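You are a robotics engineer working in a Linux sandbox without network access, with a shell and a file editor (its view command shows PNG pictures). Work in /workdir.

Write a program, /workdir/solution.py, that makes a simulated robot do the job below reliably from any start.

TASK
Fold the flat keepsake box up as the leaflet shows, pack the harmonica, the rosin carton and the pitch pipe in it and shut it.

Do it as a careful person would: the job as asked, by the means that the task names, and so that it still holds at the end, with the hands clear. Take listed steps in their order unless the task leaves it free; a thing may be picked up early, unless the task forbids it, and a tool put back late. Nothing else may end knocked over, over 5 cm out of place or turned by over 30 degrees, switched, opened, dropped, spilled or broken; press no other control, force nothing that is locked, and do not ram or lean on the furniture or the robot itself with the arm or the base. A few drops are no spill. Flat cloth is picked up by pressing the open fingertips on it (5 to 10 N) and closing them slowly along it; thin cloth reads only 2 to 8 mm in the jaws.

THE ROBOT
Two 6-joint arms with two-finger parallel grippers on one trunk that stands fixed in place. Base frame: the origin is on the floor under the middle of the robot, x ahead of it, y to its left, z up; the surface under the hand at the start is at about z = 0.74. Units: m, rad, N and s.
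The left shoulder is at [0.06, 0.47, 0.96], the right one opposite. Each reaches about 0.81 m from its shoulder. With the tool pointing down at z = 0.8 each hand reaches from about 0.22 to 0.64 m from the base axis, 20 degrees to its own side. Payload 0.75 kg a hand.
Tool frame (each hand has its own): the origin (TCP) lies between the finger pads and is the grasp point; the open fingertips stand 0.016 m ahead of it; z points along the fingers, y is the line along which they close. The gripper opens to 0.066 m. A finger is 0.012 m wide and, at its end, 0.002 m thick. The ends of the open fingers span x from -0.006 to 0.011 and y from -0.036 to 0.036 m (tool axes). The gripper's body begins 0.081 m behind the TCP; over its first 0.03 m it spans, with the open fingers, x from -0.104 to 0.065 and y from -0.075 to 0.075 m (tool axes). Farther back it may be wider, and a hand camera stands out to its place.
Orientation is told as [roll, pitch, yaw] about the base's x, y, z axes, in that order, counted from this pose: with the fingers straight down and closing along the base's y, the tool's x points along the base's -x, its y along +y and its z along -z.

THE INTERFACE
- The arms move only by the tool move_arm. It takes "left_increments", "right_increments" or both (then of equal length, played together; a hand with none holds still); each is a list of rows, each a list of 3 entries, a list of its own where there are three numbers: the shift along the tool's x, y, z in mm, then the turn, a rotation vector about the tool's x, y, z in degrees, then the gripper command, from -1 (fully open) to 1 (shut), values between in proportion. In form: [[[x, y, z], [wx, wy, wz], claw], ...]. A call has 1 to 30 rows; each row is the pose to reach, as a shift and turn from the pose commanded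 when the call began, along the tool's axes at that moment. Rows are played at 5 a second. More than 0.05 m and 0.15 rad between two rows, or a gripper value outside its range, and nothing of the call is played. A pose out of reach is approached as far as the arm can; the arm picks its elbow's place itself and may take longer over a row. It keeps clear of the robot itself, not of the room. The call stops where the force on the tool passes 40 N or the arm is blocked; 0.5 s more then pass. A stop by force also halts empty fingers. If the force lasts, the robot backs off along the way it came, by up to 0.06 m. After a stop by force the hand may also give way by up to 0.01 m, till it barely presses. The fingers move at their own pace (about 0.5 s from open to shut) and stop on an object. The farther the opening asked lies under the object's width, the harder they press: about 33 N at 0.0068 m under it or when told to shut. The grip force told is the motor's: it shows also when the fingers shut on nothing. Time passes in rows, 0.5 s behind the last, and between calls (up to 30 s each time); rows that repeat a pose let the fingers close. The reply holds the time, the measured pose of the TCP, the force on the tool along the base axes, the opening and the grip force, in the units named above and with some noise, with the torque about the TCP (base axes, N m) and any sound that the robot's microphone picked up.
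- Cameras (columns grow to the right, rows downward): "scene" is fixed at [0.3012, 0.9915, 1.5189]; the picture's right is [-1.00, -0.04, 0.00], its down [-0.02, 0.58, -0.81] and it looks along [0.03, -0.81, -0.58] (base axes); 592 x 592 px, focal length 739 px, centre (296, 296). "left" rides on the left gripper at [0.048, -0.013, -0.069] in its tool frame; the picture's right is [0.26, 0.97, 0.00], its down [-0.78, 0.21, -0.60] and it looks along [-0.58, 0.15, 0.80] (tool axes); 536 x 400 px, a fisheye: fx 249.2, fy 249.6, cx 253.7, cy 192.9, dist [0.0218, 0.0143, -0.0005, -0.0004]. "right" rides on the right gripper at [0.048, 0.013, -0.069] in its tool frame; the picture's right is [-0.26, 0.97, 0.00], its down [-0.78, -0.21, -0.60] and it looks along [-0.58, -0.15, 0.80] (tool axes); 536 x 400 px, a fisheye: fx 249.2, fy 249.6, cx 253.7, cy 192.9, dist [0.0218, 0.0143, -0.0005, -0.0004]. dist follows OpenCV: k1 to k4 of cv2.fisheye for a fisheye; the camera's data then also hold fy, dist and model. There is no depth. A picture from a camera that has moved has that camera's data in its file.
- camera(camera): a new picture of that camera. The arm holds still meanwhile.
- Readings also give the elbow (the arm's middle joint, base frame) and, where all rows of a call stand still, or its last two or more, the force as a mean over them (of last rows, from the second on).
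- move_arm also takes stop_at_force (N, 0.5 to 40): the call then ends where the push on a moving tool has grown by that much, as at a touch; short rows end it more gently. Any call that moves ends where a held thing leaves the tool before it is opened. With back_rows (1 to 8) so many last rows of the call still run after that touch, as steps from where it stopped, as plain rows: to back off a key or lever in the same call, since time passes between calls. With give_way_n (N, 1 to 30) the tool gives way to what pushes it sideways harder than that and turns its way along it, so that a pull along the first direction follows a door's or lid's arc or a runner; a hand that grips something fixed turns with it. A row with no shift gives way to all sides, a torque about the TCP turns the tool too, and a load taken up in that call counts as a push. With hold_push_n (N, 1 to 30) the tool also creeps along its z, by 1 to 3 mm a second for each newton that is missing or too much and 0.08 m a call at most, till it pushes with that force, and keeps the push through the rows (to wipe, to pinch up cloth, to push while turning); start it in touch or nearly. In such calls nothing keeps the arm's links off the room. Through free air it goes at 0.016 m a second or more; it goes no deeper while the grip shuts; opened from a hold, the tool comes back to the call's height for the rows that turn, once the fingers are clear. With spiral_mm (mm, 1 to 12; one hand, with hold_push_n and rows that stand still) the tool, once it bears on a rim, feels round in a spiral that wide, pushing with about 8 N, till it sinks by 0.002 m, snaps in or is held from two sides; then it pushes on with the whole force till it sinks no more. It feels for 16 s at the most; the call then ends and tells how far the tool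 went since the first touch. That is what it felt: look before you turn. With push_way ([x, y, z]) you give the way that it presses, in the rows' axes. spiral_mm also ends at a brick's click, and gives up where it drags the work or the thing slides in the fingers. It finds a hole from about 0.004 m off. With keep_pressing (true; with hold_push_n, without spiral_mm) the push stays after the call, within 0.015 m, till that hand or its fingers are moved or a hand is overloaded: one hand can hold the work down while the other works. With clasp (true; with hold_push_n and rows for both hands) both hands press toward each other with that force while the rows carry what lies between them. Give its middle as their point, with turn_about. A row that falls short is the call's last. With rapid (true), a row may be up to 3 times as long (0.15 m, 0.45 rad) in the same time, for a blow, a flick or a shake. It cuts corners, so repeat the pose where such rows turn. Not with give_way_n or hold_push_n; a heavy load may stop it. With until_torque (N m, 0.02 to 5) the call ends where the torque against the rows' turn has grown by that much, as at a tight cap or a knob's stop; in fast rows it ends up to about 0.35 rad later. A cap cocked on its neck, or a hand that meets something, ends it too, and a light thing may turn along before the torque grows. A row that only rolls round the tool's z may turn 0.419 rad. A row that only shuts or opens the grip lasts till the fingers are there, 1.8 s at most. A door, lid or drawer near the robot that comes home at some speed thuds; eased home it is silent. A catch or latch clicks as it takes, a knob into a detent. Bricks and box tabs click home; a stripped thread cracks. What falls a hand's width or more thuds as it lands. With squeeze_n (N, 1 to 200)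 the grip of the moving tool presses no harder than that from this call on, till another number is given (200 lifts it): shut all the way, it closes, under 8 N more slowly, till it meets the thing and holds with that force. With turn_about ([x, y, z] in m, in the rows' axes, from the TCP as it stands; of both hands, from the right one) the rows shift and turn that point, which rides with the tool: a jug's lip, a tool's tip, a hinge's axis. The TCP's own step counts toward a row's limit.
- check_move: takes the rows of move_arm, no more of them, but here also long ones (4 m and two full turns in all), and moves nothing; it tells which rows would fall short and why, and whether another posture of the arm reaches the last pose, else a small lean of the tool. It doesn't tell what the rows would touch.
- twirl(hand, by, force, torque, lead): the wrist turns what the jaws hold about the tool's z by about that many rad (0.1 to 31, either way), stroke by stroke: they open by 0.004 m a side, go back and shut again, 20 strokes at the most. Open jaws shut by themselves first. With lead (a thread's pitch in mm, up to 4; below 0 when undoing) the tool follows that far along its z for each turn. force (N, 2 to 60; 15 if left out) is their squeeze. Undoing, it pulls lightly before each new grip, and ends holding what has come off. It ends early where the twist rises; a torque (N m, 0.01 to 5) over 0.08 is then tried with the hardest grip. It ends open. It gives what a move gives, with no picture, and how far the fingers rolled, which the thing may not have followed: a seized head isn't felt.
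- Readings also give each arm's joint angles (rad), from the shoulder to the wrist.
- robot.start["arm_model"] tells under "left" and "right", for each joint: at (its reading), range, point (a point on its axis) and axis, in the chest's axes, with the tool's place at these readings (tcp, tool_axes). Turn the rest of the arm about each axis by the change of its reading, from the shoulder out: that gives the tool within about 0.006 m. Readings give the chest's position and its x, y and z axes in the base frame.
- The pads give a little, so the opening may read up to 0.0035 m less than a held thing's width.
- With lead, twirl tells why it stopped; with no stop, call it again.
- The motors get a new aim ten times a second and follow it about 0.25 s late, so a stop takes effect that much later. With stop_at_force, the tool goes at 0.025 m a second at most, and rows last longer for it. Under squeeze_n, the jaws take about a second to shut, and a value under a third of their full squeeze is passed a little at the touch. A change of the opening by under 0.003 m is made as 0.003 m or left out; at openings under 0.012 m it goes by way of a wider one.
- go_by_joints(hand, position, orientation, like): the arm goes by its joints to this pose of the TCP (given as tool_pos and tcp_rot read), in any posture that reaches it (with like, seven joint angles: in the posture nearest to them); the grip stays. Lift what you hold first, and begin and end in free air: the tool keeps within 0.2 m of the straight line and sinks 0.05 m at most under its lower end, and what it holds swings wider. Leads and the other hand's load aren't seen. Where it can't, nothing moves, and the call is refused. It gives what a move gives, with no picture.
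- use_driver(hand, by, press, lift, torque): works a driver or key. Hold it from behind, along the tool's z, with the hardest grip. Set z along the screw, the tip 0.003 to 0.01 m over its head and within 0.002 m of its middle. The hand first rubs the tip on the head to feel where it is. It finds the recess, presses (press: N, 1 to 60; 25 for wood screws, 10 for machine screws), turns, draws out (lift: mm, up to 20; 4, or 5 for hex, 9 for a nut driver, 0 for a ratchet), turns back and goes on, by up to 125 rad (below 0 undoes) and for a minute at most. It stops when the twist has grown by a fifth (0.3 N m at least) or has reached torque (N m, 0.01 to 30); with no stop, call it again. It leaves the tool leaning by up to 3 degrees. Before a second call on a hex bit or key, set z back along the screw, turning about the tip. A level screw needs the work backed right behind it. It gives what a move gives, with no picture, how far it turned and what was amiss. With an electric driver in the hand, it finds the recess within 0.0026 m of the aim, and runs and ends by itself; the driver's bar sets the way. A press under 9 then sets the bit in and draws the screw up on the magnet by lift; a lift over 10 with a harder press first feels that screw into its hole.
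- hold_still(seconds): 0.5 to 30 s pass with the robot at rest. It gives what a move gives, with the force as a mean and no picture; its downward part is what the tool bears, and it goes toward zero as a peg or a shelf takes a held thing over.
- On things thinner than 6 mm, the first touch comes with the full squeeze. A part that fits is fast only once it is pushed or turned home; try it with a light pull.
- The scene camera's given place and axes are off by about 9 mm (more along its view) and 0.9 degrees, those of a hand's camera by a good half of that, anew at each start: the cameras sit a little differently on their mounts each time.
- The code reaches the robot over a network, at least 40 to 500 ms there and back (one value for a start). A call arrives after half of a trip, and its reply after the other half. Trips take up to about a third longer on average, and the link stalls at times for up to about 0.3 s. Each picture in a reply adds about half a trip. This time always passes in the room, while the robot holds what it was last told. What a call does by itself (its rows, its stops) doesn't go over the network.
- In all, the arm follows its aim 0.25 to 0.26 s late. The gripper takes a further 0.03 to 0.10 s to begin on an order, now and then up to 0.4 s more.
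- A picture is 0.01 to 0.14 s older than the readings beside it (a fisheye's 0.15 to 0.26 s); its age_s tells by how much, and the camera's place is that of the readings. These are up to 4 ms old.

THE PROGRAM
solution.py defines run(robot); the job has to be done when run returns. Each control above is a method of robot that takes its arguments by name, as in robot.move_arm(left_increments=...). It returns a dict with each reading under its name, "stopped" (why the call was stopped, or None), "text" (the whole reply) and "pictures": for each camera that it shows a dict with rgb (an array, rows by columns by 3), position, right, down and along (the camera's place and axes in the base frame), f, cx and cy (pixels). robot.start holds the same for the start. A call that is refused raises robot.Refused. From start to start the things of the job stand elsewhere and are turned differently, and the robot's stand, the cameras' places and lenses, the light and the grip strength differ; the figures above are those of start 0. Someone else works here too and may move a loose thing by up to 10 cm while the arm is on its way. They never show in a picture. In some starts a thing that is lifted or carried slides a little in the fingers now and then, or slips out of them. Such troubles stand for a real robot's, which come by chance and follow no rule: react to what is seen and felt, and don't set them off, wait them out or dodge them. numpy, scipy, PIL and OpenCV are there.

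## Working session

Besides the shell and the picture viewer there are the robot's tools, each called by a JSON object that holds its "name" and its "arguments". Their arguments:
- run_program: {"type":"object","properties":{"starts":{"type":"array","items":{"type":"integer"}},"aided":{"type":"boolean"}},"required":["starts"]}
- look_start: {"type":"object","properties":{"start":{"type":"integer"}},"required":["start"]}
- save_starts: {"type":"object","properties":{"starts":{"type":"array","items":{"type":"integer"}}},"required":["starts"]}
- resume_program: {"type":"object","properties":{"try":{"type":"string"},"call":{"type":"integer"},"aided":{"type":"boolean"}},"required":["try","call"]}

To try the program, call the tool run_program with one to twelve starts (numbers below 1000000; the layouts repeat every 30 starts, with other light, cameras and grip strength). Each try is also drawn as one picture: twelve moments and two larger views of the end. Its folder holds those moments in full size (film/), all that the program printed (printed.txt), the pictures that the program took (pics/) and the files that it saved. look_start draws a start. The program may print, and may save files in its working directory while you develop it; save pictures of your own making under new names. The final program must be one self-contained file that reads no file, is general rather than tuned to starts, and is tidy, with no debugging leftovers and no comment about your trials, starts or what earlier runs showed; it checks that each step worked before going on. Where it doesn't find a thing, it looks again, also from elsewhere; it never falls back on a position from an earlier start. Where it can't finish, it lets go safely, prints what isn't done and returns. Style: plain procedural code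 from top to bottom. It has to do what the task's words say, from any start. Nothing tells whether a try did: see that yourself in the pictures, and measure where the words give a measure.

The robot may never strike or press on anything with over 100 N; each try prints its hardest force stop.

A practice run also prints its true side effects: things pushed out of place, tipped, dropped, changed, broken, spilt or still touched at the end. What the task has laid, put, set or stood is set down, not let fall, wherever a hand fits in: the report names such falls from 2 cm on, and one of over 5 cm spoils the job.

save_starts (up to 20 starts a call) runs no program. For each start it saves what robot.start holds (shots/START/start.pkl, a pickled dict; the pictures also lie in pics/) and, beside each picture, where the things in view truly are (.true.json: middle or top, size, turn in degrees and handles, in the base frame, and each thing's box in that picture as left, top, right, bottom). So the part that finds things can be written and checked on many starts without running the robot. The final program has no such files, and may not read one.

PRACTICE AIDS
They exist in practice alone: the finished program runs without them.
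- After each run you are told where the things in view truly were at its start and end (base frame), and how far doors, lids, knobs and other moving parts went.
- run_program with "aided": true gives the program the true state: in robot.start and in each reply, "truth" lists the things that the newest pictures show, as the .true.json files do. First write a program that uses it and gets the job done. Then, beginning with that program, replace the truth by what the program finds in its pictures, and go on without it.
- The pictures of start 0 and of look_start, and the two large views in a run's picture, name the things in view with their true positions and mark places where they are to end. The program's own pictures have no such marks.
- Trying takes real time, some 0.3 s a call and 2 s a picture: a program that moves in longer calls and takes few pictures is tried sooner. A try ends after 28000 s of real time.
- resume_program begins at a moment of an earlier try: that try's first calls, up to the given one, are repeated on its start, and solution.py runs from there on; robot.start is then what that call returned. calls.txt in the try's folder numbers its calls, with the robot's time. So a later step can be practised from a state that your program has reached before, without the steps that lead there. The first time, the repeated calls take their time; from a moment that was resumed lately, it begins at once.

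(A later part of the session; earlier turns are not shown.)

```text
truly, parts that move: flat keepsake box right side turns from 90 (shut) to 0 (open) degrees: 0 at the start, 0 to 161.7 on the way, 89.4 at the end; flat keepsake box right front ear turns from 90 (shut) to 0 (open) degrees: -0 at the start, -78.9 to 106.1 on the way, 89.6 at the end; flat keepsake box front wall turns from 90 (shut) to 0 (open) degrees: -0 at the start, -2.1 to 90.6 on the way, 89.4 at the end; flat keepsake box wall top turns from 90 (shut) to 0 (open) degrees: -0 at the start, -0.1 to 90.8 on the way, 90 at the end; flat keepsake box right back ear turns from 90 (shut) to 0 (open) degrees: 0 at the start, -78.9 to 172 on the way, 96.9 at the end; flat keepsake box inner wall turns from 90 (shut) to 0 (open) degrees: 0 at the start, 0 to 123.3 on the way, 89.2 at the end; flat keepsake box back wall turns from 90 (shut) to 0 (open) degrees: -0 at the start, -1.7 to 90.7 on the way, 90.6 at the end; flat keepsake box left side turns from 90 (shut) to 0 (open) degrees: 0 at the start, 0 to 158.3 on the way, 89.4 at the end
DONE back wall=91 lid=91 flap=90 far wing=88 near wing=88 [ 0.36  -0.042 14.   ]

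start 97: the program ran to its end; ended at 2129 s after 1148 calls; force stops 5, the hardest at 40 N; side effects: none; picture: runs/082_start97/film.png
truly, at the start (base frame, m): flat keepsake box middle [0.469, -0.229, 0.741], turned 178.0 degrees; harmonica middle [0.629, 0.1, 0.749], turned -113.0 degrees; flat keepsake box inside top [0.469, -0.231, 0.743], turned 178.0 degrees; rosin carton middle [0.551, 0.075, 0.749], turned -156.0 degrees; pitch pipe middle [0.663, 0.234, 0.748], turned 153.0 degrees; flat keepsake box right front ear middle [0.356, -0.104, 0.741], turned to -0.0 degrees (shut 90.0, open 0.0); flat keepsake box right side middle [0.352, -0.226, 0.741], turned to 0.0 degrees (shut 90.0, open 0.0); flat keepsake box front wall middle [0.473, -0.107, 0.741], turned to -0.0 degrees (shut 90.0, open 0.0); flat keepsake box wall top middle [0.473, -0.078, 0.741], turned to -0.0 degrees (shut 90.0, open 0.0); flat keepsake box inner wall middle [0.474, -0.05, 0.741], turned to 0.0 degrees (shut 90.0, open 0.0); flat keepsake box right back ear middle [0.349, -0.348, 0.741], turned to 0.0 degrees (shut 90.0, open 0.0); flat keepsake box back wall middle [0.466, -0.352, 0.741], turned to -0.0 degrees (shut 90.0, open 0.0)
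truly, at the end (base frame, m): flat keepsake box middle [0.363, -0.038, 0.741], turned -167.0 degrees; flat keepsake box inside top [0.364, -0.04, 0.743], turned -167.0 degrees; flat keepsake box wall top middle [0.342, 0.053, 0.793], turned to 87.9 degrees (shut 90.0, open 0.0); flat keepsake box front wall middle [0.341, 0.056, 0.767], turned to 89.4 degrees (shut 90.0, open 0.0); flat keepsake box inner wall middle [0.343, 0.049, 0.768], turned to 91.3 degrees (shut 90.0, open 0.0); flat keepsake box lid flap middle [0.344, 0.046, 0.768], turned to 90.1 degrees (shut 90.0, open 0.0); flat keepsake box right back ear middle [0.322, -0.14, 0.767], turned to 95.6 degrees (shut 90.0, open 0.0); flat keepsake box back wall middle [0.385, -0.132, 0.767], turned to 90.6 degrees (shut 90.0, open 0.0); flat keepsake box lid middle [0.364, -0.042, 0.791], turned to 90.3 degrees (shut 90.0, open 0.0); flat keepsake box left lid wing middle [0.449, -0.019, 0.771], turned to 87.9 degrees (shut 90.0, open 0.0); flat keepsake box left side middle [0.453, -0.017, 0.767], turned to 89.4 degrees (shut 90.0, open 0.0); flat keepsake box right lid wing middle [0.278, -0.059, 0.771], turned to 87.9 degrees (shut 90.0, open 0.0); flat keepsake box right side middle [0.274, -0.059, 0.767], turned to 89.4 degrees (shut 90.0, open 0.0)
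truly, parts that move: flat keepsake box right front ear turns from 90 (shut) to 0 (open) degrees: -0 at the start, -60.8 to 103.6 on the way, 89.6 at the end; flat keepsake box right side turns from 90 (shut) to 0 (open) degrees: 0 at the start, 0 to 154.9 on the way, 89.4 at the end; flat keepsake box front wall turns from 90 (shut) to 0 (open) degrees: -0 at the start, -2.9 to 91 on the way, 89.4 at the end; flat keepsake box wall top turns from 90 (shut) to 0 (open) degrees: -0 at the start, -0.1 to 89 on the way, 87.9 at the end; flat keepsake box inner wall turns from 90 (shut) to 0 (open) degrees: 0 at the start, 0 to 124.1 on the way, 91.3 at the end; flat keepsake box right back ear turns from 90 (shut) to 0 (open) degrees: 0 at the start, -60.8 to 172 on the way, 95.6 at the end; flat keepsake box back wall turns from 90 (shut) to 0 (open) degrees: -0 at the start, -1.8 to 90.7 on the way, 90.6 at the end; flat keepsake box left side turns from 90 (shut) to 0 (open) degrees: 0 at the start, 0 to 154 on the way, 89.4 at the end
DONE back wall=91 lid=90 flap=90 far wing=88 near wing=88 [ 0.363 -0.038 13.   ]

start 98: the program ran to its end; ended at 2173 s after 1139 calls; force stops 5, the hardest at 47 N; side effects: none; picture: runs/082_start98/film.png
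truly, at the start (base frame, m): flat keepsake box middle [0.348, -0.067, 0.741], turned 166.0 degrees; harmonica middle [0.542, 0.268, 0.749], turned -168.0 degrees; flat keepsake box inside top [0.347, -0.068, 0.743], turned 166.0 degrees; rosin carton middle [0.538, 0.15, 0.749], turned -22.0 degrees; pitch pipe middle [0.418, 0.234, 0.748], turned 100.0 degrees; flat keepsake box inner wall middle [0.392, 0.107, 0.741], turned to 0.0 degrees (shut 90.0, open 0.0); flat keepsake box wall top middle [0.385, 0.08, 0.741], turned to -0.0 degrees (shut 90.0, open 0.0); flat keepsake box right front ear middle [0.265, 0.081, 0.741], turned to -0.0 degrees (shut 90.0, open 0.0); flat keepsake box front wall middle [0.378, 0.052, 0.741], turned to -0.0 degrees (shut 90.0, open 0.0); flat keepsake box right side middle [0.234, -0.038, 0.741], turned to 0.0 degrees (shut 90.0, open 0.0); flat keepsake box left front ear middle [0.492, 0.023, 0.741], turned to -0.0 degrees (shut 90.0, open 0.0); flat keepsake box right back ear middle [0.204, -0.156, 0.741], turned to 0.0 degrees (shut 90.0, open 0.0); flat keepsake box back wall middle [0.317, -0.185, 0.741], turned to -0.0 degrees (shut 90.0, open 0.0); flat keepsake box left side middle [0.461, -0.096, 0.741], turned to 0.0 degrees (shut 90.0, open 0.0); flat keepsake box left back ear middle [0.431, -0.214, 0.741], turned to 0.0 degrees (shut 90.0, open 0.0); flat keepsake box right lid wing middle [0.183, -0.275, 0.741], turned to 0.0 degrees (shut 90.0, open 0.0)
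truly, at the end (base frame, m): flat keepsake box middle [0.365, -0.04, 0.741], turned -166.0 degrees; flat keepsake box inside top [0.366, -0.042, 0.743], turned -166.0 degrees; flat keepsake box wall top middle [0.342, 0.051, 0.793], turned to 89.0 degrees (shut 90.0, open 0.0); flat keepsake box front wall middle [0.342, 0.054, 0.767], turned to 89.4 degrees (shut 90.0, open 0.0); flat keepsake box inner wall middle [0.343, 0.047, 0.768], turned to 90.2 degrees (shut 90.0, open 0.0); flat keepsake box lid flap middle [0.344, 0.044, 0.77], turned to 90.7 degrees (shut 90.0, open 0.0); flat keepsake box right back ear middle [0.325, -0.142, 0.767], turned to 96.8 degrees (shut 90.0, open 0.0); flat keepsake box back wall middle [0.388, -0.133, 0.767], turned to 90.7 degrees (shut 90.0, open 0.0); flat keepsake box lid middle [0.366, -0.044, 0.792], turned to 89.6 degrees (shut 90.0, open 0.0); flat keepsake box left lid wing middle [0.45, -0.02, 0.772], turned to 87.8 degrees (shut 90.0, open 0.0); flat keepsake box left side middle [0.454, -0.018, 0.767], turned to 89.2 degrees (shut 90.0, open 0.0); flat keepsake box right lid wing middle [0.28, -0.062, 0.772], turned to 87.9 degrees (shut 90.0, open 0.0); flat keepsake box right side middle [0.276, -0.062, 0.767], turned to 89.3 degrees (shut 90.0, open 0.0)
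truly, parts that move: flat keepsake box inner wall turns from 90 (shut) to 0 (open) degrees: 0 at the start, 0 to 122.8 on the way, 90.2 at the end; flat keepsake box wall top turns from 90 (shut) to 0 (open) degrees: -0 at the start, -0.1 to 90 on the way, 89 at the end; flat keepsake box right front ear turns from 90 (shut) to 0 (open) degrees: -0 at the start, -78.9 to 104.7 on the way, 89.6 at the end; flat keepsake box front wall turns from 90 (shut) to 0 (open) degrees: -0 at the start, -0.8 to 90.6 on the way, 89.4 at the end; flat keepsake box right side turns from 90 (shut) to 0 (open) degrees: 0 at the start, 0 to 162 on the way, 89.3 at the end; flat keepsake box left front ear turns from 90 (shut) to 0 (open) degrees: -0 at the start, -78.9 to 103.4 on the way, 89.6 at the end; flat keepsake box right back ear turns from 90 (shut) to 0 (open) degrees: 0 at the start, -78.9 to 172 on the way, 96.8 at the end; flat keepsake box back wall turns from 90 (shut) to 0 (open) degrees: -0 at the start, -1.1 to 90.7 on the way, 90.7 at the end
DONE back wall=91 lid=90 flap=91 far wing=88 near wing=88 [ 0.365 -0.04  14.   ]

start 99: the program ran to its end; ended at 2668 s after 1352 calls; force stops 6, the hardest at 46 N; side effects: none; picture: runs/082_start99/film.png
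truly, at the start (base frame, m): flat keepsake box middle [0.266, -0.166, 0.741], turned -176.0 degrees; harmonica middle [0.488, 0.268, 0.749], turned -59.0 degrees; flat keepsake box inside top [0.266, -0.167, 0.743], turned -176.0 degrees; rosin carton middle [0.448, 0.147, 0.749], turned 127.0 degrees; pitch pipe middle [0.295, 0.222, 0.748], turned 163.0 degrees; flat keepsake box left front ear middle [0.374, -0.035, 0.741], turned to -0.0 degrees (shut 90.0, open 0.0); flat keepsake box left side middle [0.383, -0.157, 0.741], turned to 0.0 degrees (shut 90.0, open 0.0); flat keepsake box front wall middle [0.257, -0.044, 0.741], turned to -0.0 degrees (shut 90.0, open 0.0); flat keepsake box wall top middle [0.255, -0.015, 0.741], turned to -0.0 degrees (shut 90.0, open 0.0); flat keepsake box inner wall middle [0.253, 0.013, 0.741], turned to 0.0 degrees (shut 90.0, open 0.0); box leaflet middle [0.609, -0.116, 0.873], turned -89.0 degrees; flat keepsake box left back ear middle [0.391, -0.279, 0.741], turned to 0.0 degrees (shut 90.0, open 0.0); flat keepsake box right side middle [0.149, -0.174, 0.741], turned to 0.0 degrees (shut 90.0, open 0.0); flat keepsake box back wall middle [0.274, -0.288, 0.741], turned to -0.0 degrees (shut 90.0, open 0.0); flat keepsake box right back ear middle [0.158, -0.295, 0.741], turned to 0.0 degrees (shut 90.0, open 0.0); flat keepsake box left lid wing middle [0.39, -0.4, 0.741], turned to 0.0 degrees (shut 90.0, open 0.0)
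truly, at the end (base frame, m): flat keepsake box middle [0.354, -0.04, 0.741], turned -166.0 degrees; flat keepsake box inside top [0.354, -0.042, 0.743], turned -166.0 degrees; flat keepsake box wall top middle [0.332, 0.05, 0.792], turned to 91.4 degrees (shut 90.0, open 0.0); flat keepsake box front wall middle [0.331, 0.054, 0.767], turned to 89.4 degrees (shut 90.0, open 0.0); flat keepsake box lid flap middle [0.333, 0.044, 0.771], turned to 90.9 degrees (shut 90.0, open 0.0); flat keepsake box inner wall middle [0.333, 0.047, 0.767], turned to 87.8 degrees (shut 90.0, open 0.0); flat keepsake box back wall middle [0.377, -0.134, 0.767], turned to 90.6 degrees (shut 90.0, open 0.0); flat keepsake box lid middle [0.355, -0.045, 0.793], turned to 89.3 degrees (shut 90.0, open 0.0); flat keepsake box left lid wing middle [0.439, -0.021, 0.772], turned to 87.9 degrees (shut 90.0, open 0.0); flat keepsake box right lid wing middle [0.269, -0.062, 0.772], turned to 88.2 degrees (shut 90.0, open 0.0); flat keepsake box left side middle [0.443, -0.019, 0.767], turned to 89.3 degrees (shut 90.0, open 0.0); flat keepsake box right side middle [0.265, -0.062, 0.767], turned to 91.0 degrees (shut 90.0, open 0.0)
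truly, parts that move: flat keepsake box left front ear turns from 90 (shut) to 0 (open) degrees: -0 at the start, -50.7 to 104.2 on the way, 89.6 at the end; flat keepsake box left side turns from 90 (shut) to 0 (open) degrees: 0 at the start, 0 to 152.8 on the way, 89.3 at the end; flat keepsake box front wall turns from 90 (shut) to 0 (open) degrees: -0 at the start, -2.8 to 90.6 on the way, 89.4 at the end; flat keepsake box wall top turns from 90 (shut) to 0 (open) degrees: -0 at the start, -0.4 to 92.8 on the way, 91.4 at the end; flat keepsake box inner wall turns from 90 (shut) to 0 (open) degrees: 0 at the start, 0 to 123 on the way, 87.8 at the end; flat keepsake box left back ear turns from 90 (shut) to 0 (open) degrees: 0 at the start, -50.6 to 172 on the way, 96 at the end; flat keepsake box right side turns from 90 (shut) to 0 (open) degrees: 0 at the start, 0 to 157.2 on the way, 91 at the end; flat keepsake box back wall turns from 90 (shut) to 0 (open) degrees: -0 at the start, -1.6 to 90.7 on the way, 90.6 at the end
DONE back wall=36 lid=9 flap=87 far wing=62 near wing=61 [ 0.358 -0.037 17.   ]
Trouble in shutting the lid: the robot is in its own way.
The left hand could not be parked: the robot is in its own way.
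The right hand could not be parked: the right hand met something on its way.
Trouble in shutting the lid: the robot is in its own way.
DONE back wall=91 lid=89 flap=91 far wing=88 near wing=88 [ 0.354 -0.04  14.   ]

start 100: the program ran to its end; ended at 2742 s after 1574 calls; force stops 8, the hardest at 44 N; side effects: none; picture: runs/082_start100/film.png
truly, at the start (base frame, m): flat keepsake box middle [0.458, 0.008, 0.741], turned 176.0 degrees; harmonica middle [0.444, 0.322, 0.749], turned 102.0 degrees; flat keepsake box inside top [0.458, 0.007, 0.743], turned 176.0 degrees; rosin carton middle [0.363, 0.372, 0.749], turned 84.0 degrees; pitch pipe middle [0.283, 0.211, 0.748], turned -172.0 degrees; flat keepsake box right side middle [0.341, 0.017, 0.741], turned to 0.0 degrees (shut 90.0, open 0.0); flat keepsake box right back ear middle [0.332, -0.104, 0.741], turned to 0.0 degrees (shut 90.0, open 0.0); flat keepsake box right front ear middle [0.351, 0.139, 0.741], turned to -0.0 degrees (shut 90.0, open 0.0); flat keepsake box back wall middle [0.449, -0.113, 0.741], turned to -0.0 degrees (shut 90.0, open 0.0); flat keepsake box front wall middle [0.467, 0.13, 0.741], turned to -0.0 degrees (shut 90.0, open 0.0); flat keepsake box wall top middle [0.47, 0.159, 0.741], turned to -0.0 degrees (shut 90.0, open 0.0); flat keepsake box left side middle [0.575, 0.0, 0.741], turned to 0.0 degrees (shut 90.0, open 0.0); flat keepsake box inner wall middle [0.472, 0.188, 0.741], turned to 0.0 degrees (shut 90.0, open 0.0); flat keepsake box right lid wing middle [0.333, -0.226, 0.741], turned to 0.0 degrees (shut 90.0, open 0.0); flat keepsake box left back ear middle [0.566, -0.122, 0.741], turned to 0.0 degrees (shut 90.0, open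 0.0); flat keepsake box lid middle [0.44, -0.23, 0.741], turned to 0.0 degrees (shut 90.0, open 0.0)
truly, at the end (base frame, m): flat keepsake box middle [0.358, -0.042, 0.741], turned -164.0 degrees; flat keepsake box inside top [0.358, -0.044, 0.743], turned -164.0 degrees; flat keepsake box wall top middle [0.333, 0.048, 0.793], turned to 88.5 degrees (shut 90.0, open 0.0); flat keepsake box front wall middle [0.332, 0.051, 0.767], turned to 89.4 degrees (shut 90.0, open 0.0); flat keepsake box inner wall middle [0.334, 0.044, 0.768], turned to 90.7 degrees (shut 90.0, open 0.0); flat keepsake box lid flap middle [0.335, 0.041, 0.77], turned to 90.4 degrees (shut 90.0, open 0.0); flat keepsake box right back ear middle [0.321, -0.146, 0.767], turned to 95.5 degrees (shut 90.0, open 0.0); flat keepsake box back wall middle [0.384, -0.135, 0.767], turned to 90.6 degrees (shut 90.0, open 0.0); flat keepsake box lid middle [0.359, -0.046, 0.792], turned to 90.0 degrees (shut 90.0, open 0.0); flat keepsake box left lid wing middle [0.443, -0.019, 0.771], turned to 87.9 degrees (shut 90.0, open 0.0); flat keepsake box left side middle [0.446, -0.017, 0.767], turned to 89.3 degrees (shut 90.0, open 0.0); flat keepsake box right lid wing middle [0.274, -0.067, 0.771], turned to 87.9 degrees (shut 90.0, open 0.0); flat keepsake box right side middle [0.269, -0.067, 0.767], turned to 89.4 degrees (shut 90.0, open 0.0)
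truly, parts that move: flat keepsake box right side turns from 90 (shut) to 0 (open) degrees: 0 at the start, 0 to 159.5 on the way, 89.4 at the end; flat keepsake box right back ear turns from 90 (shut) to 0 (open) degrees: 0 at the start, -75 to 172 on the way, 95.5 at the end; flat keepsake box right front ear turns from 90 (shut) to 0 (open) degrees: -0 at the start, -75 to 104.4 on the way, 89.6 at the end; flat keepsake box back wall turns from 90 (shut) to 0 (open) degrees: -0 at the start, -1.2 to 90.6 on the way, 90.6 at the end; flat keepsake box front wall turns from 90 (shut) to 0 (open) degrees: -0 at the start, -1 to 90.7 on the way, 89.4 at the end; flat keepsake box wall top turns from 90 (shut) to 0 (open) degrees: -0 at the start, -0.2 to 90 on the way, 88.5 at the end; flat keepsake box left side turns from 90 (shut) to 0 (open) degrees: 0 at the start, 0 to 156.9 on the way, 89.3 at the end; flat keepsake box inner wall turns from 90 (shut) to 0 (open) degrees: 0 at the start, -0.1 to 123.2 on the way, 90.7 at the end
DONE back wall=34 lid=8 flap=84 far wing=61 near wing=64 [ 0.36  -0.039 17.   ]
Trouble in shutting the lid: the robot is in its own way.
The left hand could not be parked: the robot is in its own way.
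The right hand could not be parked: the right hand met something on its way.
Trouble in shutting the lid: the robot is in its own way.
The left hand could not be parked: the left hand met something on its way.
DONE back wall=91 lid=90 flap=90 far wing=88 near wing=88 [ 0.358 -0.042 16.   ]

start 101: the program ran to its end; ended at 2407 s after 1299 calls; force stops 1, the hardest at 40 N; side effects: none; picture: runs/082_start101/film.png
truly, at the start (base frame, m): flat keepsake box middle [0.413, -0.086, 0.741], turned -170.0 degrees; harmonica middle [0.641, 0.084, 0.749], turned 33.0 degrees; flat keepsake box inside top [0.414, -0.088, 0.743], turned -170.0 degrees; rosin carton middle [0.408, 0.164, 0.749], turned -145.0 degrees; pitch pipe middle [0.508, 0.301, 0.748], turned 160.0 degrees; flat keepsake box inner wall middle [0.383, 0.09, 0.741], turned to 0.0 degrees (shut 90.0, open 0.0); flat keepsake box right side middle [0.298, -0.107, 0.741], turned to 0.0 degrees (shut 90.0, open 0.0); flat keepsake box right front ear middle [0.277, 0.014, 0.741], turned to -0.0 degrees (shut 90.0, open 0.0); flat keepsake box wall top middle [0.387, 0.062, 0.741], turned to -0.0 degrees (shut 90.0, open 0.0); flat keepsake box right back ear middle [0.319, -0.226, 0.741], turned to 0.0 degrees (shut 90.0, open 0.0); flat keepsake box front wall middle [0.392, 0.034, 0.741], turned to -0.0 degrees (shut 90.0, open 0.0); flat keepsake box left front ear middle [0.508, 0.054, 0.741], turned to -0.0 degrees (shut 90.0, open 0.0); flat keepsake box back wall middle [0.434, -0.207, 0.741], turned to -0.0 degrees (shut 90.0, open 0.0); flat keepsake box left side middle [0.529, -0.066, 0.741], turned to 0.0 degrees (shut 90.0, open 0.0); flat keepsake box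 right lid wing middle [0.349, -0.344, 0.741], turned to 0.0 degrees (shut 90.0, open 0.0); flat keepsake box left back ear middle [0.549, -0.186, 0.741], turned to 0.0 degrees (shut 90.0, open 0.0)
truly, at the end (base frame, m): flat keepsake box middle [0.365, -0.046, 0.741], turned -166.0 degrees; flat keepsake box inside top [0.366, -0.048, 0.743], turned -166.0 degrees; flat keepsake box wall top middle [0.342, 0.045, 0.793], turned to 89.6 degrees (shut 90.0, open 0.0); flat keepsake box front wall middle [0.341, 0.048, 0.767], turned to 89.4 degrees (shut 90.0, open 0.0); flat keepsake box lid flap middle [0.344, 0.038, 0.771], turned to 90.9 degrees (shut 90.0, open 0.0); flat keepsake box inner wall middle [0.343, 0.041, 0.767], turned to 89.6 degrees (shut 90.0, open 0.0); flat keepsake box right back ear middle [0.326, -0.149, 0.767], turned to 95.7 degrees (shut 90.0, open 0.0); flat keepsake box back wall middle [0.389, -0.139, 0.767], turned to 90.6 degrees (shut 90.0, open 0.0); flat keepsake box lid middle [0.366, -0.05, 0.793], turned to 89.4 degrees (shut 90.0, open 0.0); flat keepsake box right lid wing middle [0.28, -0.068, 0.772], turned to 87.8 degrees (shut 90.0, open 0.0); flat keepsake box right side middle [0.276, -0.069, 0.767], turned to 89.2 degrees (shut 90.0, open 0.0); flat keepsake box left lid wing middle [0.45, -0.025, 0.772], turned to 87.8 degrees (shut 90.0, open 0.0); flat keepsake box left side middle [0.454, -0.023, 0.767], turned to 89.2 degrees (shut 90.0, open 0.0)
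truly, parts that move: flat keepsake box inner wall turns from 90 (shut) to 0 (open) degrees: 0 at the start, -0.2 to 123.7 on the way, 89.6 at the end; flat keepsake box right side turns from 90 (shut) to 0 (open) degrees: 0 at the start, 0 to 155.1 on the way, 89.2 at the end; flat keepsake box right front ear turns from 90 (shut) to 0 (open) degrees: -0 at the start, -62.3 to 103.8 on the way, 89.6 at the end; flat keepsake box wall top turns from 90 (shut) to 0 (open) degrees: -0 at the start, -0.1 to 90.7 on the way, 89.6 at the end; flat keepsake box right back ear turns from 90 (shut) to 0 (open) degrees: 0 at the start, -62.3 to 172 on the way, 95.7 at the end; flat keepsake box front wall turns from 90 (shut) to 0 (open) degrees: -0 at the start, -0.7 to 90.6 on the way, 89.4 at the end; flat keepsake box left front ear turns from 90 (shut) to 0 (open) degrees: -0 at the start, -64 to 103.9 on the way, 89.6 at the end; flat keepsake box back wall turns from 90 (shut) to 0 (open) degrees: -0 at the start, -1.7 to 90.6 on the way, 90.6 at the end
DONE back wall=33 lid=8 flap=87 far wing=60 near wing=59 [ 0.368 -0.035 17.   ]
Trouble in shutting the lid: the robot is in its own way.
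DONE back wall=91 lid=89 flap=91 far wing=88 near wing=88 [ 0.365 -0.046 14.   ]

start 103: the program ran to its end; ended at 2963 s after 1471 calls; force stops 6, the hardest at 53 N; side effects: none; picture: runs/082_start103/film.png
truly, at the start (base frame, m): flat keepsake box middle [0.386, -0.161, 0.741], turned -176.0 degrees; harmonica middle [0.397, 0.214, 0.749], turned 55.0 degrees; flat keepsake box inside top [0.386, -0.162, 0.743], turned -176.0 degrees; rosin carton middle [0.477, 0.116, 0.749], turned 54.0 degrees; pitch pipe middle [0.293, 0.211, 0.748], turned 77.0 degrees; flat keepsake box inner wall middle [0.374, 0.019, 0.741], turned to 0.0 degrees (shut 90.0, open 0.0); flat keepsake box wall top middle [0.376, -0.01, 0.741], turned to -0.0 degrees (shut 90.0, open 0.0); flat keepsake box right front ear middle [0.261, -0.046, 0.741], turned to -0.0 degrees (shut 90.0, open 0.0); flat keepsake box right side middle [0.269, -0.169, 0.741], turned to 0.0 degrees (shut 90.0, open 0.0); flat keepsake box front wall middle [0.378, -0.039, 0.741], turned to -0.0 degrees (shut 90.0, open 0.0); flat keepsake box left front ear middle [0.495, -0.03, 0.741], turned to -0.0 degrees (shut 90.0, open 0.0); flat keepsake box right back ear middle [0.278, -0.29, 0.741], turned to 0.0 degrees (shut 90.0, open 0.0); flat keepsake box back wall middle [0.395, -0.283, 0.741], turned to -0.0 degrees (shut 90.0, open 0.0); flat keepsake box left side middle [0.503, -0.152, 0.741], turned to 0.0 degrees (shut 90.0, open 0.0); flat keepsake box left back ear middle [0.511, -0.274, 0.741], turned to 0.0 degrees (shut 90.0, open 0.0)
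truly, at the end (base frame, m): flat keepsake box middle [0.372, -0.042, 0.741], turned -166.0 degrees; flat keepsake box inside top [0.373, -0.043, 0.743], turned -166.0 degrees; flat keepsake box wall top middle [0.349, 0.049, 0.793], turned to 88.6 degrees (shut 90.0, open 0.0); flat keepsake box front wall middle [0.348, 0.052, 0.767], turned to 89.4 degrees (shut 90.0, open 0.0); flat keepsake box inner wall middle [0.35, 0.045, 0.768], turned to 90.6 degrees (shut 90.0, open 0.0); flat keepsake box lid flap middle [0.351, 0.042, 0.771], turned to 90.8 degrees (shut 90.0, open 0.0); flat keepsake box right back ear middle [0.333, -0.145, 0.767], turned to 95.8 degrees (shut 90.0, open 0.0); flat keepsake box back wall middle [0.396, -0.135, 0.767], turned to 90.7 degrees (shut 90.0, open 0.0); flat keepsake box lid middle [0.373, -0.046, 0.792], turned to 89.5 degrees (shut 90.0, open 0.0); flat keepsake box right lid wing middle [0.287, -0.064, 0.772], turned to 87.8 degrees (shut 90.0, open 0.0); flat keepsake box right side middle [0.283, -0.064, 0.767], turned to 89.2 degrees (shut 90.0, open 0.0); flat keepsake box left lid wing middle [0.457, -0.021, 0.772], turned to 87.8 degrees (shut 90.0, open 0.0); flat keepsake box left side middle [0.461, -0.019, 0.767], turned to 89.2 degrees (shut 90.0, open 0.0)
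truly, parts that move: flat keepsake box inner wall turns from 90 (shut) to 0 (open) degrees: 0 at the start, 0 to 124.5 on the way, 90.6 at the end; flat keepsake box wall top turns from 90 (shut) to 0 (open) degrees: -0 at the start, -0.1 to 89.6 on the way, 88.6 at the end; flat keepsake box right front ear turns from 90 (shut) to 0 (open) degrees: -0 at the start, -71.3 to 105.3 on the way, 89.6 at the end; flat keepsake box right side turns from 90 (shut) to 0 (open) degrees: 0 at the start, 0 to 158.7 on the way, 89.2 at the end; flat keepsake box front wall turns from 90 (shut) to 0 (open) degrees: -0 at the start, -2.3 to 90.7 on the way, 89.4 at the end; flat keepsake box left front ear turns from 90 (shut) to 0 (open) degrees: -0 at the start, -49.7 to 104 on the way, 89.6 at the end; flat keepsake box right back ear turns from 90 (shut) to 0 (open) degrees: 0 at the start, -71.2 to 172 on the way, 95.8 at the end; flat keepsake box back wall turns from 90 (shut) to 0 (open) degrees: -0 at the start, -1.7 to 90.7 on the way, 90.7 at the end
DONE back wall=34 lid=9 flap=89 far wing=65 near wing=59 [ 0.369 -0.035 18.   ]
Trouble in shutting the lid: the robot is in its own way.
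The left hand could not be parked: the robot is in its own way.
DONE back wall=91 lid=90 flap=91 far wing=88 near wing=88 [ 0.372 -0.042 14.   ]

start 105: the program ran to its end; ended at 2497 s after 1376 calls; force stops 2, the hardest at 40 N; side effects: none; picture: runs/082_start105/film.png
truly, at the start (base frame, m): flat keepsake box middle [0.424, -0.114, 0.741], turned 160.0 degrees; harmonica middle [0.589, 0.117, 0.749], turned -17.0 degrees; flat keepsake box inside top [0.423, -0.115, 0.743], turned 160.0 degrees; rosin carton middle [0.301, 0.112, 0.749], turned -43.0 degrees; pitch pipe middle [0.475, 0.15, 0.748], turned -69.0 degrees; flat keepsake box right front ear middle [0.355, 0.041, 0.741], turned to -0.0 degrees (shut 90.0, open 0.0); flat keepsake box inner wall middle [0.485, 0.055, 0.741], turned to 0.0 degrees (shut 90.0, open 0.0); flat keepsake box wall top middle [0.475, 0.028, 0.741], turned to -0.0 degrees (shut 90.0, open 0.0); flat keepsake box right side middle [0.314, -0.074, 0.741], turned to 0.0 degrees (shut 90.0, open 0.0); flat keepsake box front wall middle [0.465, 0.001, 0.741], turned to -0.0 degrees (shut 90.0, open 0.0); flat keepsake box right back ear middle [0.272, -0.189, 0.741], turned to 0.0 degrees (shut 90.0, open 0.0); flat keepsake box back wall middle [0.382, -0.229, 0.741], turned to -0.0 degrees (shut 90.0, open 0.0); flat keepsake box right lid wing middle [0.241, -0.306, 0.741], turned to 0.0 degrees (shut 90.0, open 0.0); flat keepsake box left side middle [0.534, -0.154, 0.741], turned to 0.0 degrees (shut 90.0, open 0.0); flat keepsake box lid middle [0.343, -0.339, 0.741], turned to 0.0 degrees (shut 90.0, open 0.0); flat keepsake box left back ear middle [0.493, -0.268, 0.741], turned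 to 0.0 degrees (shut 90.0, open 0.0)
truly, at the end (base frame, m): flat keepsake box middle [0.358, -0.044, 0.741], turned -164.0 degrees; flat keepsake box inside top [0.359, -0.046, 0.743], turned -164.0 degrees; flat keepsake box wall top middle [0.333, 0.046, 0.793], turned to 88.2 degrees (shut 90.0, open 0.0); flat keepsake box front wall middle [0.332, 0.049, 0.767], turned to 89.4 degrees (shut 90.0, open 0.0); flat keepsake box inner wall middle [0.334, 0.042, 0.768], turned to 91.0 degrees (shut 90.0, open 0.0); flat keepsake box lid flap middle [0.335, 0.039, 0.769], turned to 90.3 degrees (shut 90.0, open 0.0); flat keepsake box right back ear middle [0.322, -0.149, 0.767], turned to 94.6 degrees (shut 90.0, open 0.0); flat keepsake box back wall middle [0.384, -0.137, 0.767], turned to 90.6 degrees (shut 90.0, open 0.0); flat keepsake box lid middle [0.359, -0.049, 0.791], turned to 90.1 degrees (shut 90.0, open 0.0); box leaflet middle [0.673, -0.341, 0.873], turned -89.0 degrees; flat keepsake box left lid wing middle [0.443, -0.022, 0.771], turned to 87.9 degrees (shut 90.0, open 0.0); flat keepsake box left side middle [0.447, -0.02, 0.767], turned to 89.3 degrees (shut 90.0, open 0.0); flat keepsake box right lid wing middle [0.274, -0.069, 0.771], turned to 87.9 degrees (shut 90.0, open 0.0); flat keepsake box right side middle [0.27, -0.069, 0.767], turned to 89.3 degrees (shut 90.0, open 0.0)
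truly, parts that move: flat keepsake box right front ear turns from 90 (shut) to 0 (open) degrees: -0 at the start, -49.1 to 104.7 on the way, 89.6 at the end; flat keepsake box inner wall turns from 90 (shut) to 0 (open) degrees: 0 at the start, -0.5 to 123.9 on the way, 91 at the end; flat keepsake box wall top turns from 90 (shut) to 0 (open) degrees: -0 at the start, -0.1 to 89.5 on the way, 88.2 at the end; flat keepsake box right side turns from 90 (shut) to 0 (open) degrees: 0 at the start, 0 to 151.6 on the way, 89.3 at the end; flat keepsake box front wall turns from 90 (shut) to 0 (open) degrees: -0 at the start, -2.9 to 92.1 on the way, 89.4 at the end; flat keepsake box right back ear turns from 90 (shut) to 0 (open) degrees: 0 at the start, -49.1 to 172 on the way, 94.6 at the end; flat keepsake box back wall turns from 90 (shut) to 0 (open) degrees: -0 at the start, -1.6 to 90.6 on the way, 90.6 at the end; flat keepsake box right lid wing turns from 90 (shut) to 0 (open) degrees: 0 at the start, 0 to 116.3 on the way, 87.9 at the end
DONE back wall=91 lid=90 flap=90 far wing=88 near wing=88 [ 0.358 -0.044 16.   ]

start 107: the program ran to its end; ended at 2573 s after 1252 calls; force stops 0; side effects: none; picture: runs/082_start107/film.png
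truly, at the start (base frame, m): flat keepsake box middle [0.303, -0.132, 0.741], turned 165.0 degrees; harmonica middle [0.401, 0.162, 0.749], turned 164.0 degrees; flat keepsake box inside top [0.303, -0.134, 0.743], turned 165.0 degrees; rosin carton middle [0.276, 0.132, 0.749], turned -49.0 degrees; pitch pipe middle [0.276, 0.237, 0.748], turned 131.0 degrees; flat keepsake box left side middle [0.416, -0.162, 0.741], turned to 0.0 degrees (shut 90.0, open 0.0); flat keepsake box front wall middle [0.335, -0.014, 0.741], turned to -0.0 degrees (shut 90.0, open 0.0); flat keepsake box back wall middle [0.271, -0.25, 0.741], turned to -0.0 degrees (shut 90.0, open 0.0); flat keepsake box right side middle [0.19, -0.102, 0.741], turned to 0.0 degrees (shut 90.0, open 0.0); flat keepsake box wall top middle [0.342, 0.014, 0.741], turned to -0.0 degrees (shut 90.0, open 0.0); flat keepsake box left front ear middle [0.448, -0.044, 0.741], turned to -0.0 degrees (shut 90.0, open 0.0); flat keepsake box left back ear middle [0.384, -0.28, 0.741], turned to 0.0 degrees (shut 90.0, open 0.0); flat keepsake box inner wall middle [0.35, 0.042, 0.741], turned to 0.0 degrees (shut 90.0, open 0.0); flat keepsake box right front ear middle [0.222, 0.017, 0.741], turned to -0.0 degrees (shut 90.0, open 0.0); flat keepsake box right back ear middle [0.158, -0.219, 0.741], turned to 0.0 degrees (shut 90.0, open 0.0); flat keepsake box lid middle [0.241, -0.363, 0.741], turned to 0.0 degrees (shut 90.0, open 0.0)
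truly, at the end (base frame, m): flat keepsake box middle [0.363, -0.043, 0.741], turned -164.0 degrees; harmonica middle [0.398, -0.033, 0.752], turned 106.0 degrees; flat keepsake box inside top [0.364, -0.045, 0.743], turned -164.0 degrees; rosin carton middle [0.346, -0.091, 0.752], turned -73.0 degrees; pitch pipe middle [0.301, -0.053, 0.751], turned 139.0 degrees; flat keepsake box lid flap middle [0.424, -0.25, 0.943], turned to 83.0 degrees (shut 90.0, open 0.0); flat keepsake box right lid wing middle [0.318, -0.234, 0.865], turned to 59.6 degrees (shut 90.0, open 0.0); flat keepsake box lid middle [0.415, -0.219, 0.853], turned to 16.8 degrees (shut 90.0, open 0.0); flat keepsake box wall top middle [0.337, 0.047, 0.793], turned to 88.8 degrees (shut 90.0, open 0.0); flat keepsake box front wall middle [0.336, 0.05, 0.767], turned to 89.4 degrees (shut 90.0, open 0.0); flat keepsake box inner wall middle [0.338, 0.043, 0.768], turned to 90.4 degrees (shut 90.0, open 0.0); flat keepsake box left front ear middle [0.397, 0.064, 0.767], turned to 89.6 degrees (shut 90.0, open 0.0); flat keepsake box left lid wing middle [0.504, -0.179, 0.865], turned to 60.9 degrees (shut 90.0, open 0.0); flat keepsake box right back ear middle [0.328, -0.147, 0.767], turned to 96.4 degrees (shut 90.0, open 0.0); flat keepsake box back wall middle [0.396, -0.154, 0.758], turned to 41.1 degrees (shut 90.0, open 0.0); flat keepsake box right side middle [0.275, -0.069, 0.767], turned to 89.1 degrees (shut 90.0, open 0.0)
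truly, parts that move: flat keepsake box left side turns from 90 (shut) to 0 (open) degrees: 0 at the start, 0 to 155.2 on the way, 89.1 at the end; flat keepsake box front wall turns from 90 (shut) to 0 (open) degrees: -0 at the start, -2.5 to 91.3 on the way, 89.4 at the end; flat keepsake box back wall turns from 90 (shut) to 0 (open) degrees: -0 at the start, -1.3 to 90.7 on the way, 41.1 at the end; flat keepsake box right side turns from 90 (shut) to 0 (open) degrees: 0 at the start, 0 to 153.5 on the way, 89.1 at the end; flat keepsake box wall top turns from 90 (shut) to 0 (open) degrees: -0 at the start, -0.1 to 89.8 on the way, 88.8 at the end; flat keepsake box left front ear turns from 90 (shut) to 0 (open) degrees: -0 at the start, -61.1 to 104.6 on the way, 89.6 at the end; flat keepsake box left back ear turns from 90 (shut) to 0 (open) degrees: 0 at the start, -61.1 to 172 on the way, 97.3 at the end; flat keepsake box inner wall turns from 90 (shut) to 0 (open) degrees: 0 at the start, 0 to 123.7 on the way, 90.4 at the end
DONE back wall=37 lid=10 flap=83 far wing=61 near wing=60 [ 0.363 -0.034 16.   ]
Trouble in shutting the lid: the robot is in its own way.
The left hand could not be parked: the robot is in its own way.
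The right hand could not be parked: the robot is in its own way.
Trouble in shutting the lid: the robot is in its own way.
The left hand could not be parked: the robot is in its own way.
The right hand could not be parked: the robot is in its own way.
Trouble in shutting the lid: the robot is in its own way.
GAVE UP shut

start 112: the program ran to its end; ended at 2246 s after 1161 calls; force stops 7, the hardest at 47 N; side effects: none; picture: runs/082_start112/film.png
truly, at the start (base frame, m): flat keepsake box middle [0.427, -0.186, 0.741], turned 148.0 degrees; harmonica middle [0.624, 0.111, 0.749], turned -133.0 degrees; flat keepsake box inside top [0.426, -0.187, 0.743], turned 148.0 degrees; rosin carton middle [0.331, 0.089, 0.749], turned 40.0 degrees; pitch pipe middle [0.343, 0.27, 0.748], turned 142.0 degrees; flat keepsake box right side middle [0.328, -0.123, 0.741], turned to 0.0 degrees (shut 90.0, open 0.0); flat keepsake box right front ear middle [0.394, -0.02, 0.741], turned to -0.0 degrees (shut 90.0, open 0.0); flat keepsake box right back ear middle [0.263, -0.226, 0.741], turned to 0.0 degrees (shut 90.0, open 0.0); flat keepsake box front wall middle [0.492, -0.082, 0.741], turned to -0.0 degrees (shut 90.0, open 0.0); flat keepsake box back wall middle [0.362, -0.289, 0.741], turned to -0.0 degrees (shut 90.0, open 0.0); flat keepsake box wall top middle [0.508, -0.058, 0.741], turned to -0.0 degrees (shut 90.0, open 0.0); flat keepsake box inner wall middle [0.523, -0.034, 0.741], turned to -0.0 degrees (shut 90.0, open 0.0); flat keepsake box left side middle [0.526, -0.248, 0.741], turned to 0.0 degrees (shut 90.0, open 0.0); flat keepsake box right lid wing middle [0.207, -0.334, 0.741], turned to 0.0 degrees (shut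 90.0, open 0.0); flat keepsake box left front ear middle [0.592, -0.145, 0.741], turned to -0.0 degrees (shut 90.0, open 0.0); flat keepsake box left back ear middle [0.461, -0.351, 0.741], turned to 0.0 degrees (shut 90.0, open 0.0)
truly, at the end (base frame, m): flat keepsake box middle [0.359, -0.041, 0.741], turned -166.0 degrees; flat keepsake box inside top [0.36, -0.043, 0.743], turned -166.0 degrees; flat keepsake box wall top middle [0.337, 0.05, 0.792], turned to 91.2 degrees (shut 90.0, open 0.0); flat keepsake box front wall middle [0.336, 0.053, 0.767], turned to 89.4 degrees (shut 90.0, open 0.0); flat keepsake box inner wall middle [0.338, 0.046, 0.767], turned to 88.0 degrees (shut 90.0, open 0.0); flat keepsake box lid flap middle [0.339, 0.043, 0.767], turned to 89.8 degrees (shut 90.0, open 0.0); flat keepsake box right back ear middle [0.318, -0.141, 0.767], turned to 101.2 degrees (shut 90.0, open 0.0); flat keepsake box back wall middle [0.382, -0.135, 0.767], turned to 90.7 degrees (shut 90.0, open 0.0); flat keepsake box lid middle [0.36, -0.045, 0.79], turned to 90.6 degrees (shut 90.0, open 0.0); flat keepsake box left lid wing middle [0.445, -0.021, 0.77], turned to 87.9 degrees (shut 90.0, open 0.0); flat keepsake box right lid wing middle [0.274, -0.063, 0.77], turned to 87.9 degrees (shut 90.0, open 0.0); flat keepsake box left side middle [0.448, -0.019, 0.767], turned to 89.5 degrees (shut 90.0, open 0.0); flat keepsake box right side middle [0.27, -0.063, 0.767], turned to 89.6 degrees (shut 90.0, open 0.0)
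truly, parts that move: flat keepsake box right side turns from 90 (shut) to 0 (open) degrees: 0 at the start, 0 to 158.7 on the way, 89.6 at the end; flat keepsake box right front ear turns from 90 (shut) to 0 (open) degrees: -0 at the start, -72.9 to 104.2 on the way, 89.6 at the end; flat keepsake box right back ear turns from 90 (shut) to 0 (open) degrees: 0 at the start, -72.9 to 172 on the way, 101.2 at the end; flat keepsake box front wall turns from 90 (shut) to 0 (open) degrees: -0 at the start, -1.8 to 90.7 on the way, 89.4 at the end; flat keepsake box back wall turns from 90 (shut) to 0 (open) degrees: -0 at the start, -1.4 to 90.7 on the way, 90.7 at the end; flat keepsake box wall top turns from 90 (shut) to 0 (open) degrees: -0 at the start, -0.1 to 92 on the way, 91.2 at the end; flat keepsake box inner wall turns from 90 (shut) to 0 (open) degrees: -0 at the start, -0 to 123.9 on the way, 88 at the end; flat keepsake box left side turns from 90 (shut) to 0 (open) degrees: 0 at the start, 0 to 157 on the way, 89.5 at the end
DONE back wall=91 lid=91 flap=90 far wing=88 near wing=88 [ 0.359 -0.041 14.   ]
```

```bash
cd /workdir; sed -n '/SABOTAGE/,$p' runs/082_start107/notes.txt | grep -v "^    [a-z~^]\|^ *\^\|^ *~\|guesses" | cut -c1-230 | head -64
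```

```text
SABOTAGE 0
   MOVE 1040 [-35 -15   0] -9 _run_module_as_main>_run_code>slide
[1040 2175s 2316s] drawn rosin carton [ 12.5 -20.1   5.3] [4.369 4.071 0.856]
[1044 2182s 2325s] hover rosin carton 0.8765603 [ 0.306 -0.092  0.74 ] [0.307, -0.09, 0.752]
[1050 2196s 2337s] look 0.91 [ 0.325 -0.047  7.731] [-2.585  1.379  0.731] backW=33~2.7/35 lid=12~3.7/9 flap=80~2.3/83 farWg=59~1.3/61 nearWg=60~2.9/60
[1050 2196s 2337s] gap rosin carton 0.047
[1056 2212s 2350s] drawn pitch pipe [  8.5 -16.2  -3.4] [-11.554   8.725 -17.197]
[1060 2220s 2357s] hover pitch pipe 0.7712922 [ 0.267 -0.048  0.74 ] [0.268, -0.048, 0.751]
[1063 2224s 2361s] hover pitch pipe 0.8055247 [ 0.267 -0.046  0.74 ] [0.268, -0.048, 0.751]
[1069 2238s 2372s] look 0.79 [ 0.324 -0.047  7.762] [-1.745  2.49  -0.238] backW=36~3.2/35 lid=8~4.3/9 flap=81~1.7/83 farWg=62~1.5/61 nearWg=59~3.3/60
[1069 2238s 2372s] gap pitch pipe 0.006
[1080 2266s 2400s] shift w 2.0 True
[1085 2276s 2409s] look 0.80 [ 0.363 -0.039 16.259] [0.379 0.435 0.259] 
[1096 2304s 2432s]    pin 29.720 [-0.9 -0.6 17.1] [ 0.8 90.1 58.3]
[1102 2323s 2461s]    push 121.000 back wall=35 lid=30 flap=83 far wing=61 near wing=60 [ 0.363 -0.037 17.   ]
[1103 2325s 2466s]    near ready back wall=35 lid=29 flap=83 far wing=61 near wing=60 [ 0.363 -0.037 17.   ]
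[1107 2332s 2479s]    both back wall=91 lid=30 flap=83 far wing=61 near wing=60 [ 0.363 -0.036 16.   ] [ 0.337  0.541 -4.164] [-1.729  0.985 -1.531]
[1108 2333s 2482s]    both back wall=91 lid=27 flap=83 far wing=80 near wing=78 [ 0.362 -0.035 16.   ] [-5.166 -2.02  -1.375] [ 3.332 -0.139  2.318]
[1109 2335s 2484s]    both back wall=91 lid=27 flap=83 far wing=78 near wing=79 [ 0.362 -0.034 16.   ] [-3.923 -2.809  0.241] [ 3.431 -0.91   1.915]
[1110 2336s 2488s]    both back wall=91 lid=34 flap=83 far wing=76 near wing=77 [ 0.362 -0.034 16.   ] [-3.473 -3.745  0.4  ] [ 3.942 -3.268 -1.18 ]
[1111 2337s 2491s]    both back wall=91 lid=40 flap=83 far wing=75 near wing=77 [ 0.362 -0.029 16.   ] [-1.213 -0.159  1.542] [ 6.311 -3.006  2.327]
   MOVE 1112 [ 3 14  0] 0 enter_wings>pressing>together
[1112 2339s 2494s]    both back wall=91 lid=40 flap=83 far wing=75 near wing=78 [ 0.365 -0.015 16.   ] [6.835 2.081 6.078] [11.988  0.548 15.892]
   MOVE 1113 [-8  3  0] 2 enter_wings>pressing>together
[1113 2341s 2498s]    both back wall=89 lid=29 flap=83 far wing=65 near wing=66 [ 0.357 -0.012 18.   ] [-2.831 -5.586  2.787] [ 6.306 -0.374  1.876]
[1114 2342s 2500s]    both back wall=85 lid=29 flap=83 far wing=61 near wing=60 [ 0.357 -0.012 18.   ] [3.087 0.102 5.982] [-0.429 -0.322 -2.044]
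[1115 2343s 2502s]    both back wall=85 lid=29 flap=83 far wing=61 near wing=60 [ 0.357 -0.012 18.   ] [-0.625 -0.192  1.651] [1.245 0.411 1.363]
   MOVE 1118 [17  9  0] 5 shut>enter_wings>let_lid_back
[1125 2376s 2536s] look 0.83 [ 0.372 -0.    23.273] [-2.465  2.629  0.273] backW=44~1.8/42 lid=14~2.4/17 flap=83~1.4/83 farWg=56~2.0/61 nearWg=57~1.2/60
[1137 2407s 2563s] shift w 2.2 True
[1142 2417s 2571s] look 0.85 [ 0.362 -0.043 16.519] [-0.697  0.049  0.519] farWg=56~2.0/61
   ODD 1143 ['left hand out of reach, approached as far as the arm can: row 25 (row 25: the arm would meet the other arm; short by 0.017 m and 0.157 rad)'] [[-8.2, 21.6, -5.9], [-5.4, -8.9, -2.2]] point_camera>travel
   ODD 1144 ['left hand out of reach, approached as far as the arm can: row 1 (row 1: the arm would meet the other arm; short by 0.021 m and 0.087 rad)'] [[-7.9, 20.2, -5.5], [-4.8, -8.2, -1.7]] point_camera>travel
   ODD 1145 ['left hand out of reach, approached as far as the arm can: row 1 (row 1: the arm would meet the other arm; short by 0.02 m and 0.087 rad)'] [[-8.3, 19.7, -5.5], [-4.8, -7.6, -2.3]] point_camera>travel
   ODD 1146 ['left hand out of reach, approached as far as the arm can: row 1 (row 1: the arm would meet the other arm; short by 0.021 m and 0.087 rad)'] [[-6.7, 18.4, -5.0], [-5.0, -6.3, -1.6]] point_camera>travel
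   ODD 1147 ['left hand out of reach, approached as far as the arm can: row 1 (row 1: the arm would meet the other arm; short by 0.021 m and 0.087 rad)'] [[-6.5, 17.1, -4.3], [-4.5, -7.9, -1.6]] point_camera>travel
   ODD 1148 ['left hand out of reach, approached as far as the arm can: row 1 (row 1: the arm would meet the other arm; short by 0.021 m and 0.087 rad)'] [[-5.7, 16.6, -4.1], [-4.6, -7.7, -1.9]] point_camera>travel
   ODD 1149 ['left hand out of reach, approached as far as the arm can: row 1 (row 1: the arm would meet the other arm; short by 0.021 m and 0.087 rad)'] [[-5.6, 15.1, -3.4], [-4.0, -7.1, -1.1]] point_camera>travel
   ODD 1150 ['left hand out of reach, approached as far as the arm can: row 1 (row 1: the arm would meet the other arm; short by 0.021 m and 0.087 rad)'] [[-5.1, 14.6, -3.6], [-4.9, -6.9, -1.6]] point_camera>travel
   ODD 1151 ['left hand out of reach, approached as far as the arm can: row 1 (row 1: the arm would meet the other arm; short by 0.021 m and 0.087 rad)'] [[-4.7, 14.4, -2.9], [-3.5, -7.6, -0.8]] point_camera>travel
   ODD 1152 ['left hand out of reach, approached as far as the arm can: row 1 (row 1: the arm would meet the other arm; short by 0.021 m and 0.087 rad)'] [[-5.2, 13.7, -3.6], [-4.3, -7.3, -1.8]] point_camera>travel
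   ODD 1153 ['left hand out of reach, approached as far as the arm can: row 1 (row 1: the arm would meet the other arm; short by 0.02 m and 0.087 rad)'] [[-3.7, 13.6, -2.0], [-3.9, -5.7, -1.2]] point_camera>travel
   ODD 1154 ['left hand out of reach, approached as far as the arm can: row 1 (row 1: the arm would meet the other arm; short by 0.021 m and 0.087 rad)'] [[-3.8, 11.5, -1.9], [-3.6, -5.7, -0.7]] point_camera>travel
   ODD 1155 ['left hand out of reach, approached as far as the arm can: row 1 (row 1: the arm would meet the other arm; short by 0.021 m and 0.087 rad)'] [[-3.0, 11.5, -1.8], [-3.0, -4.8, -0.7]] point_camera>travel
Traceback (most recent call last):
  File "solution.py", line 1808, in attempt
  File "solution.py", line 1757, in shut
  File "solution.py", line 996, in find_thing
  File "solution.py", line 716, in point_camera
  File "solution.py", line 402, in travel
  File "solution.py", line 300, in play
RuntimeError: the robot is in its own way

   ODD 1158 ['left hand out of reach, approached as far as the arm can: row 4 (row 4: the arm would meet the other arm; short by 0.023 m and 0.0 rad)'] [[-4.2, 9.0, -4.6], [-2.7, -3.8, -0.6]] let_go>lift
   ODD 1159 ['left hand out of reach, approached as far as the arm can: row 1 (row 1: the arm would meet the other arm; short by 0.04 m and 0.035 rad)'] [[-3.4, 8.7, -5.4], [-2.8, -4.3, -0.5]] let_go>lift
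   ODD 1160 ['left hand out of reach, approached as far as the arm can: row 1 (row 1: the arm would meet the other arm; short by 0.029 m and 0.017 rad)'] [[-3.2, 8.1, -4.8], [-2.6, -3.3, 0.0]] let_go>lift
   ODD 1161 ['left hand out of reach, approached as far as the arm can: row 1 (row 1: the arm would meet the other arm; short by 0.029 m and 0.017 rad)'] [[-3.4, 6.8, -4.0], [-2.4, -3.3, 0.0]] let_go>lift
   ODD 1162 ['left hand out of reach, approached as far as the arm can: row 1 (row 1: the arm would meet the other arm; short by 0.029 m and 0.017 rad)'] [[-1.9, 5.8, -3.9], [-2.6, -2.8, -0.6]] let_go>lift
   ODD 1163 ['left hand out of reach, approached as far as the arm can: row 1 (row 1: the arm would meet the other arm; short by 0.029 m and 0.017 rad)'] [[-2.3, 7.1, -4.5], [-2.4, -3.2, 0.0]] let_go>lift
   ODD 1164 ['left hand out of reach, approached as far as the arm can: row 1 (row 1: the arm would meet the other arm; short by 0.029 m and 0.017 rad)'] [[-1.4, 5.1, -3.1], [-2.4, -2.5, 0.1]] let_go>lift
   ODD 1165 ['left hand out of reach, approached as far as the arm can: row 1 (row 1: the arm would meet the other arm; short by 0.029 m and 0.017 rad)'] [[-1.1, 4.6, -2.1], [-2.9, -2.8, 0.1]] let_go>lift
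   ODD 1166 ['left hand out of reach, approached as far as the arm can: row 1 (row 1: the arm would meet the other arm; short by 0.029 m and 0.017 rad)'] [[-1.0, 4.3, -4.0], [-2.1, -2.7, -0.3]] let_go>lift
   ODD 1167 ['left hand out of reach, approached as far as the arm can: row 1 (row 1: the arm would meet the other arm; short by 0.029 m and 0.017 rad)'] [[-1.3, 4.4, -2.8], [-1.8, -2.2, -0.1]] let_go>lift
   ODD 1168 ['left hand out of reach, approached as far as the arm can: row 1 (row 1: the arm would meet the other arm; short by 0.03 m and 0.017 rad)'] [[-0.2, 4.3, -2.4], [-3.4, -2.2, 0.7]] let_go>lift
```

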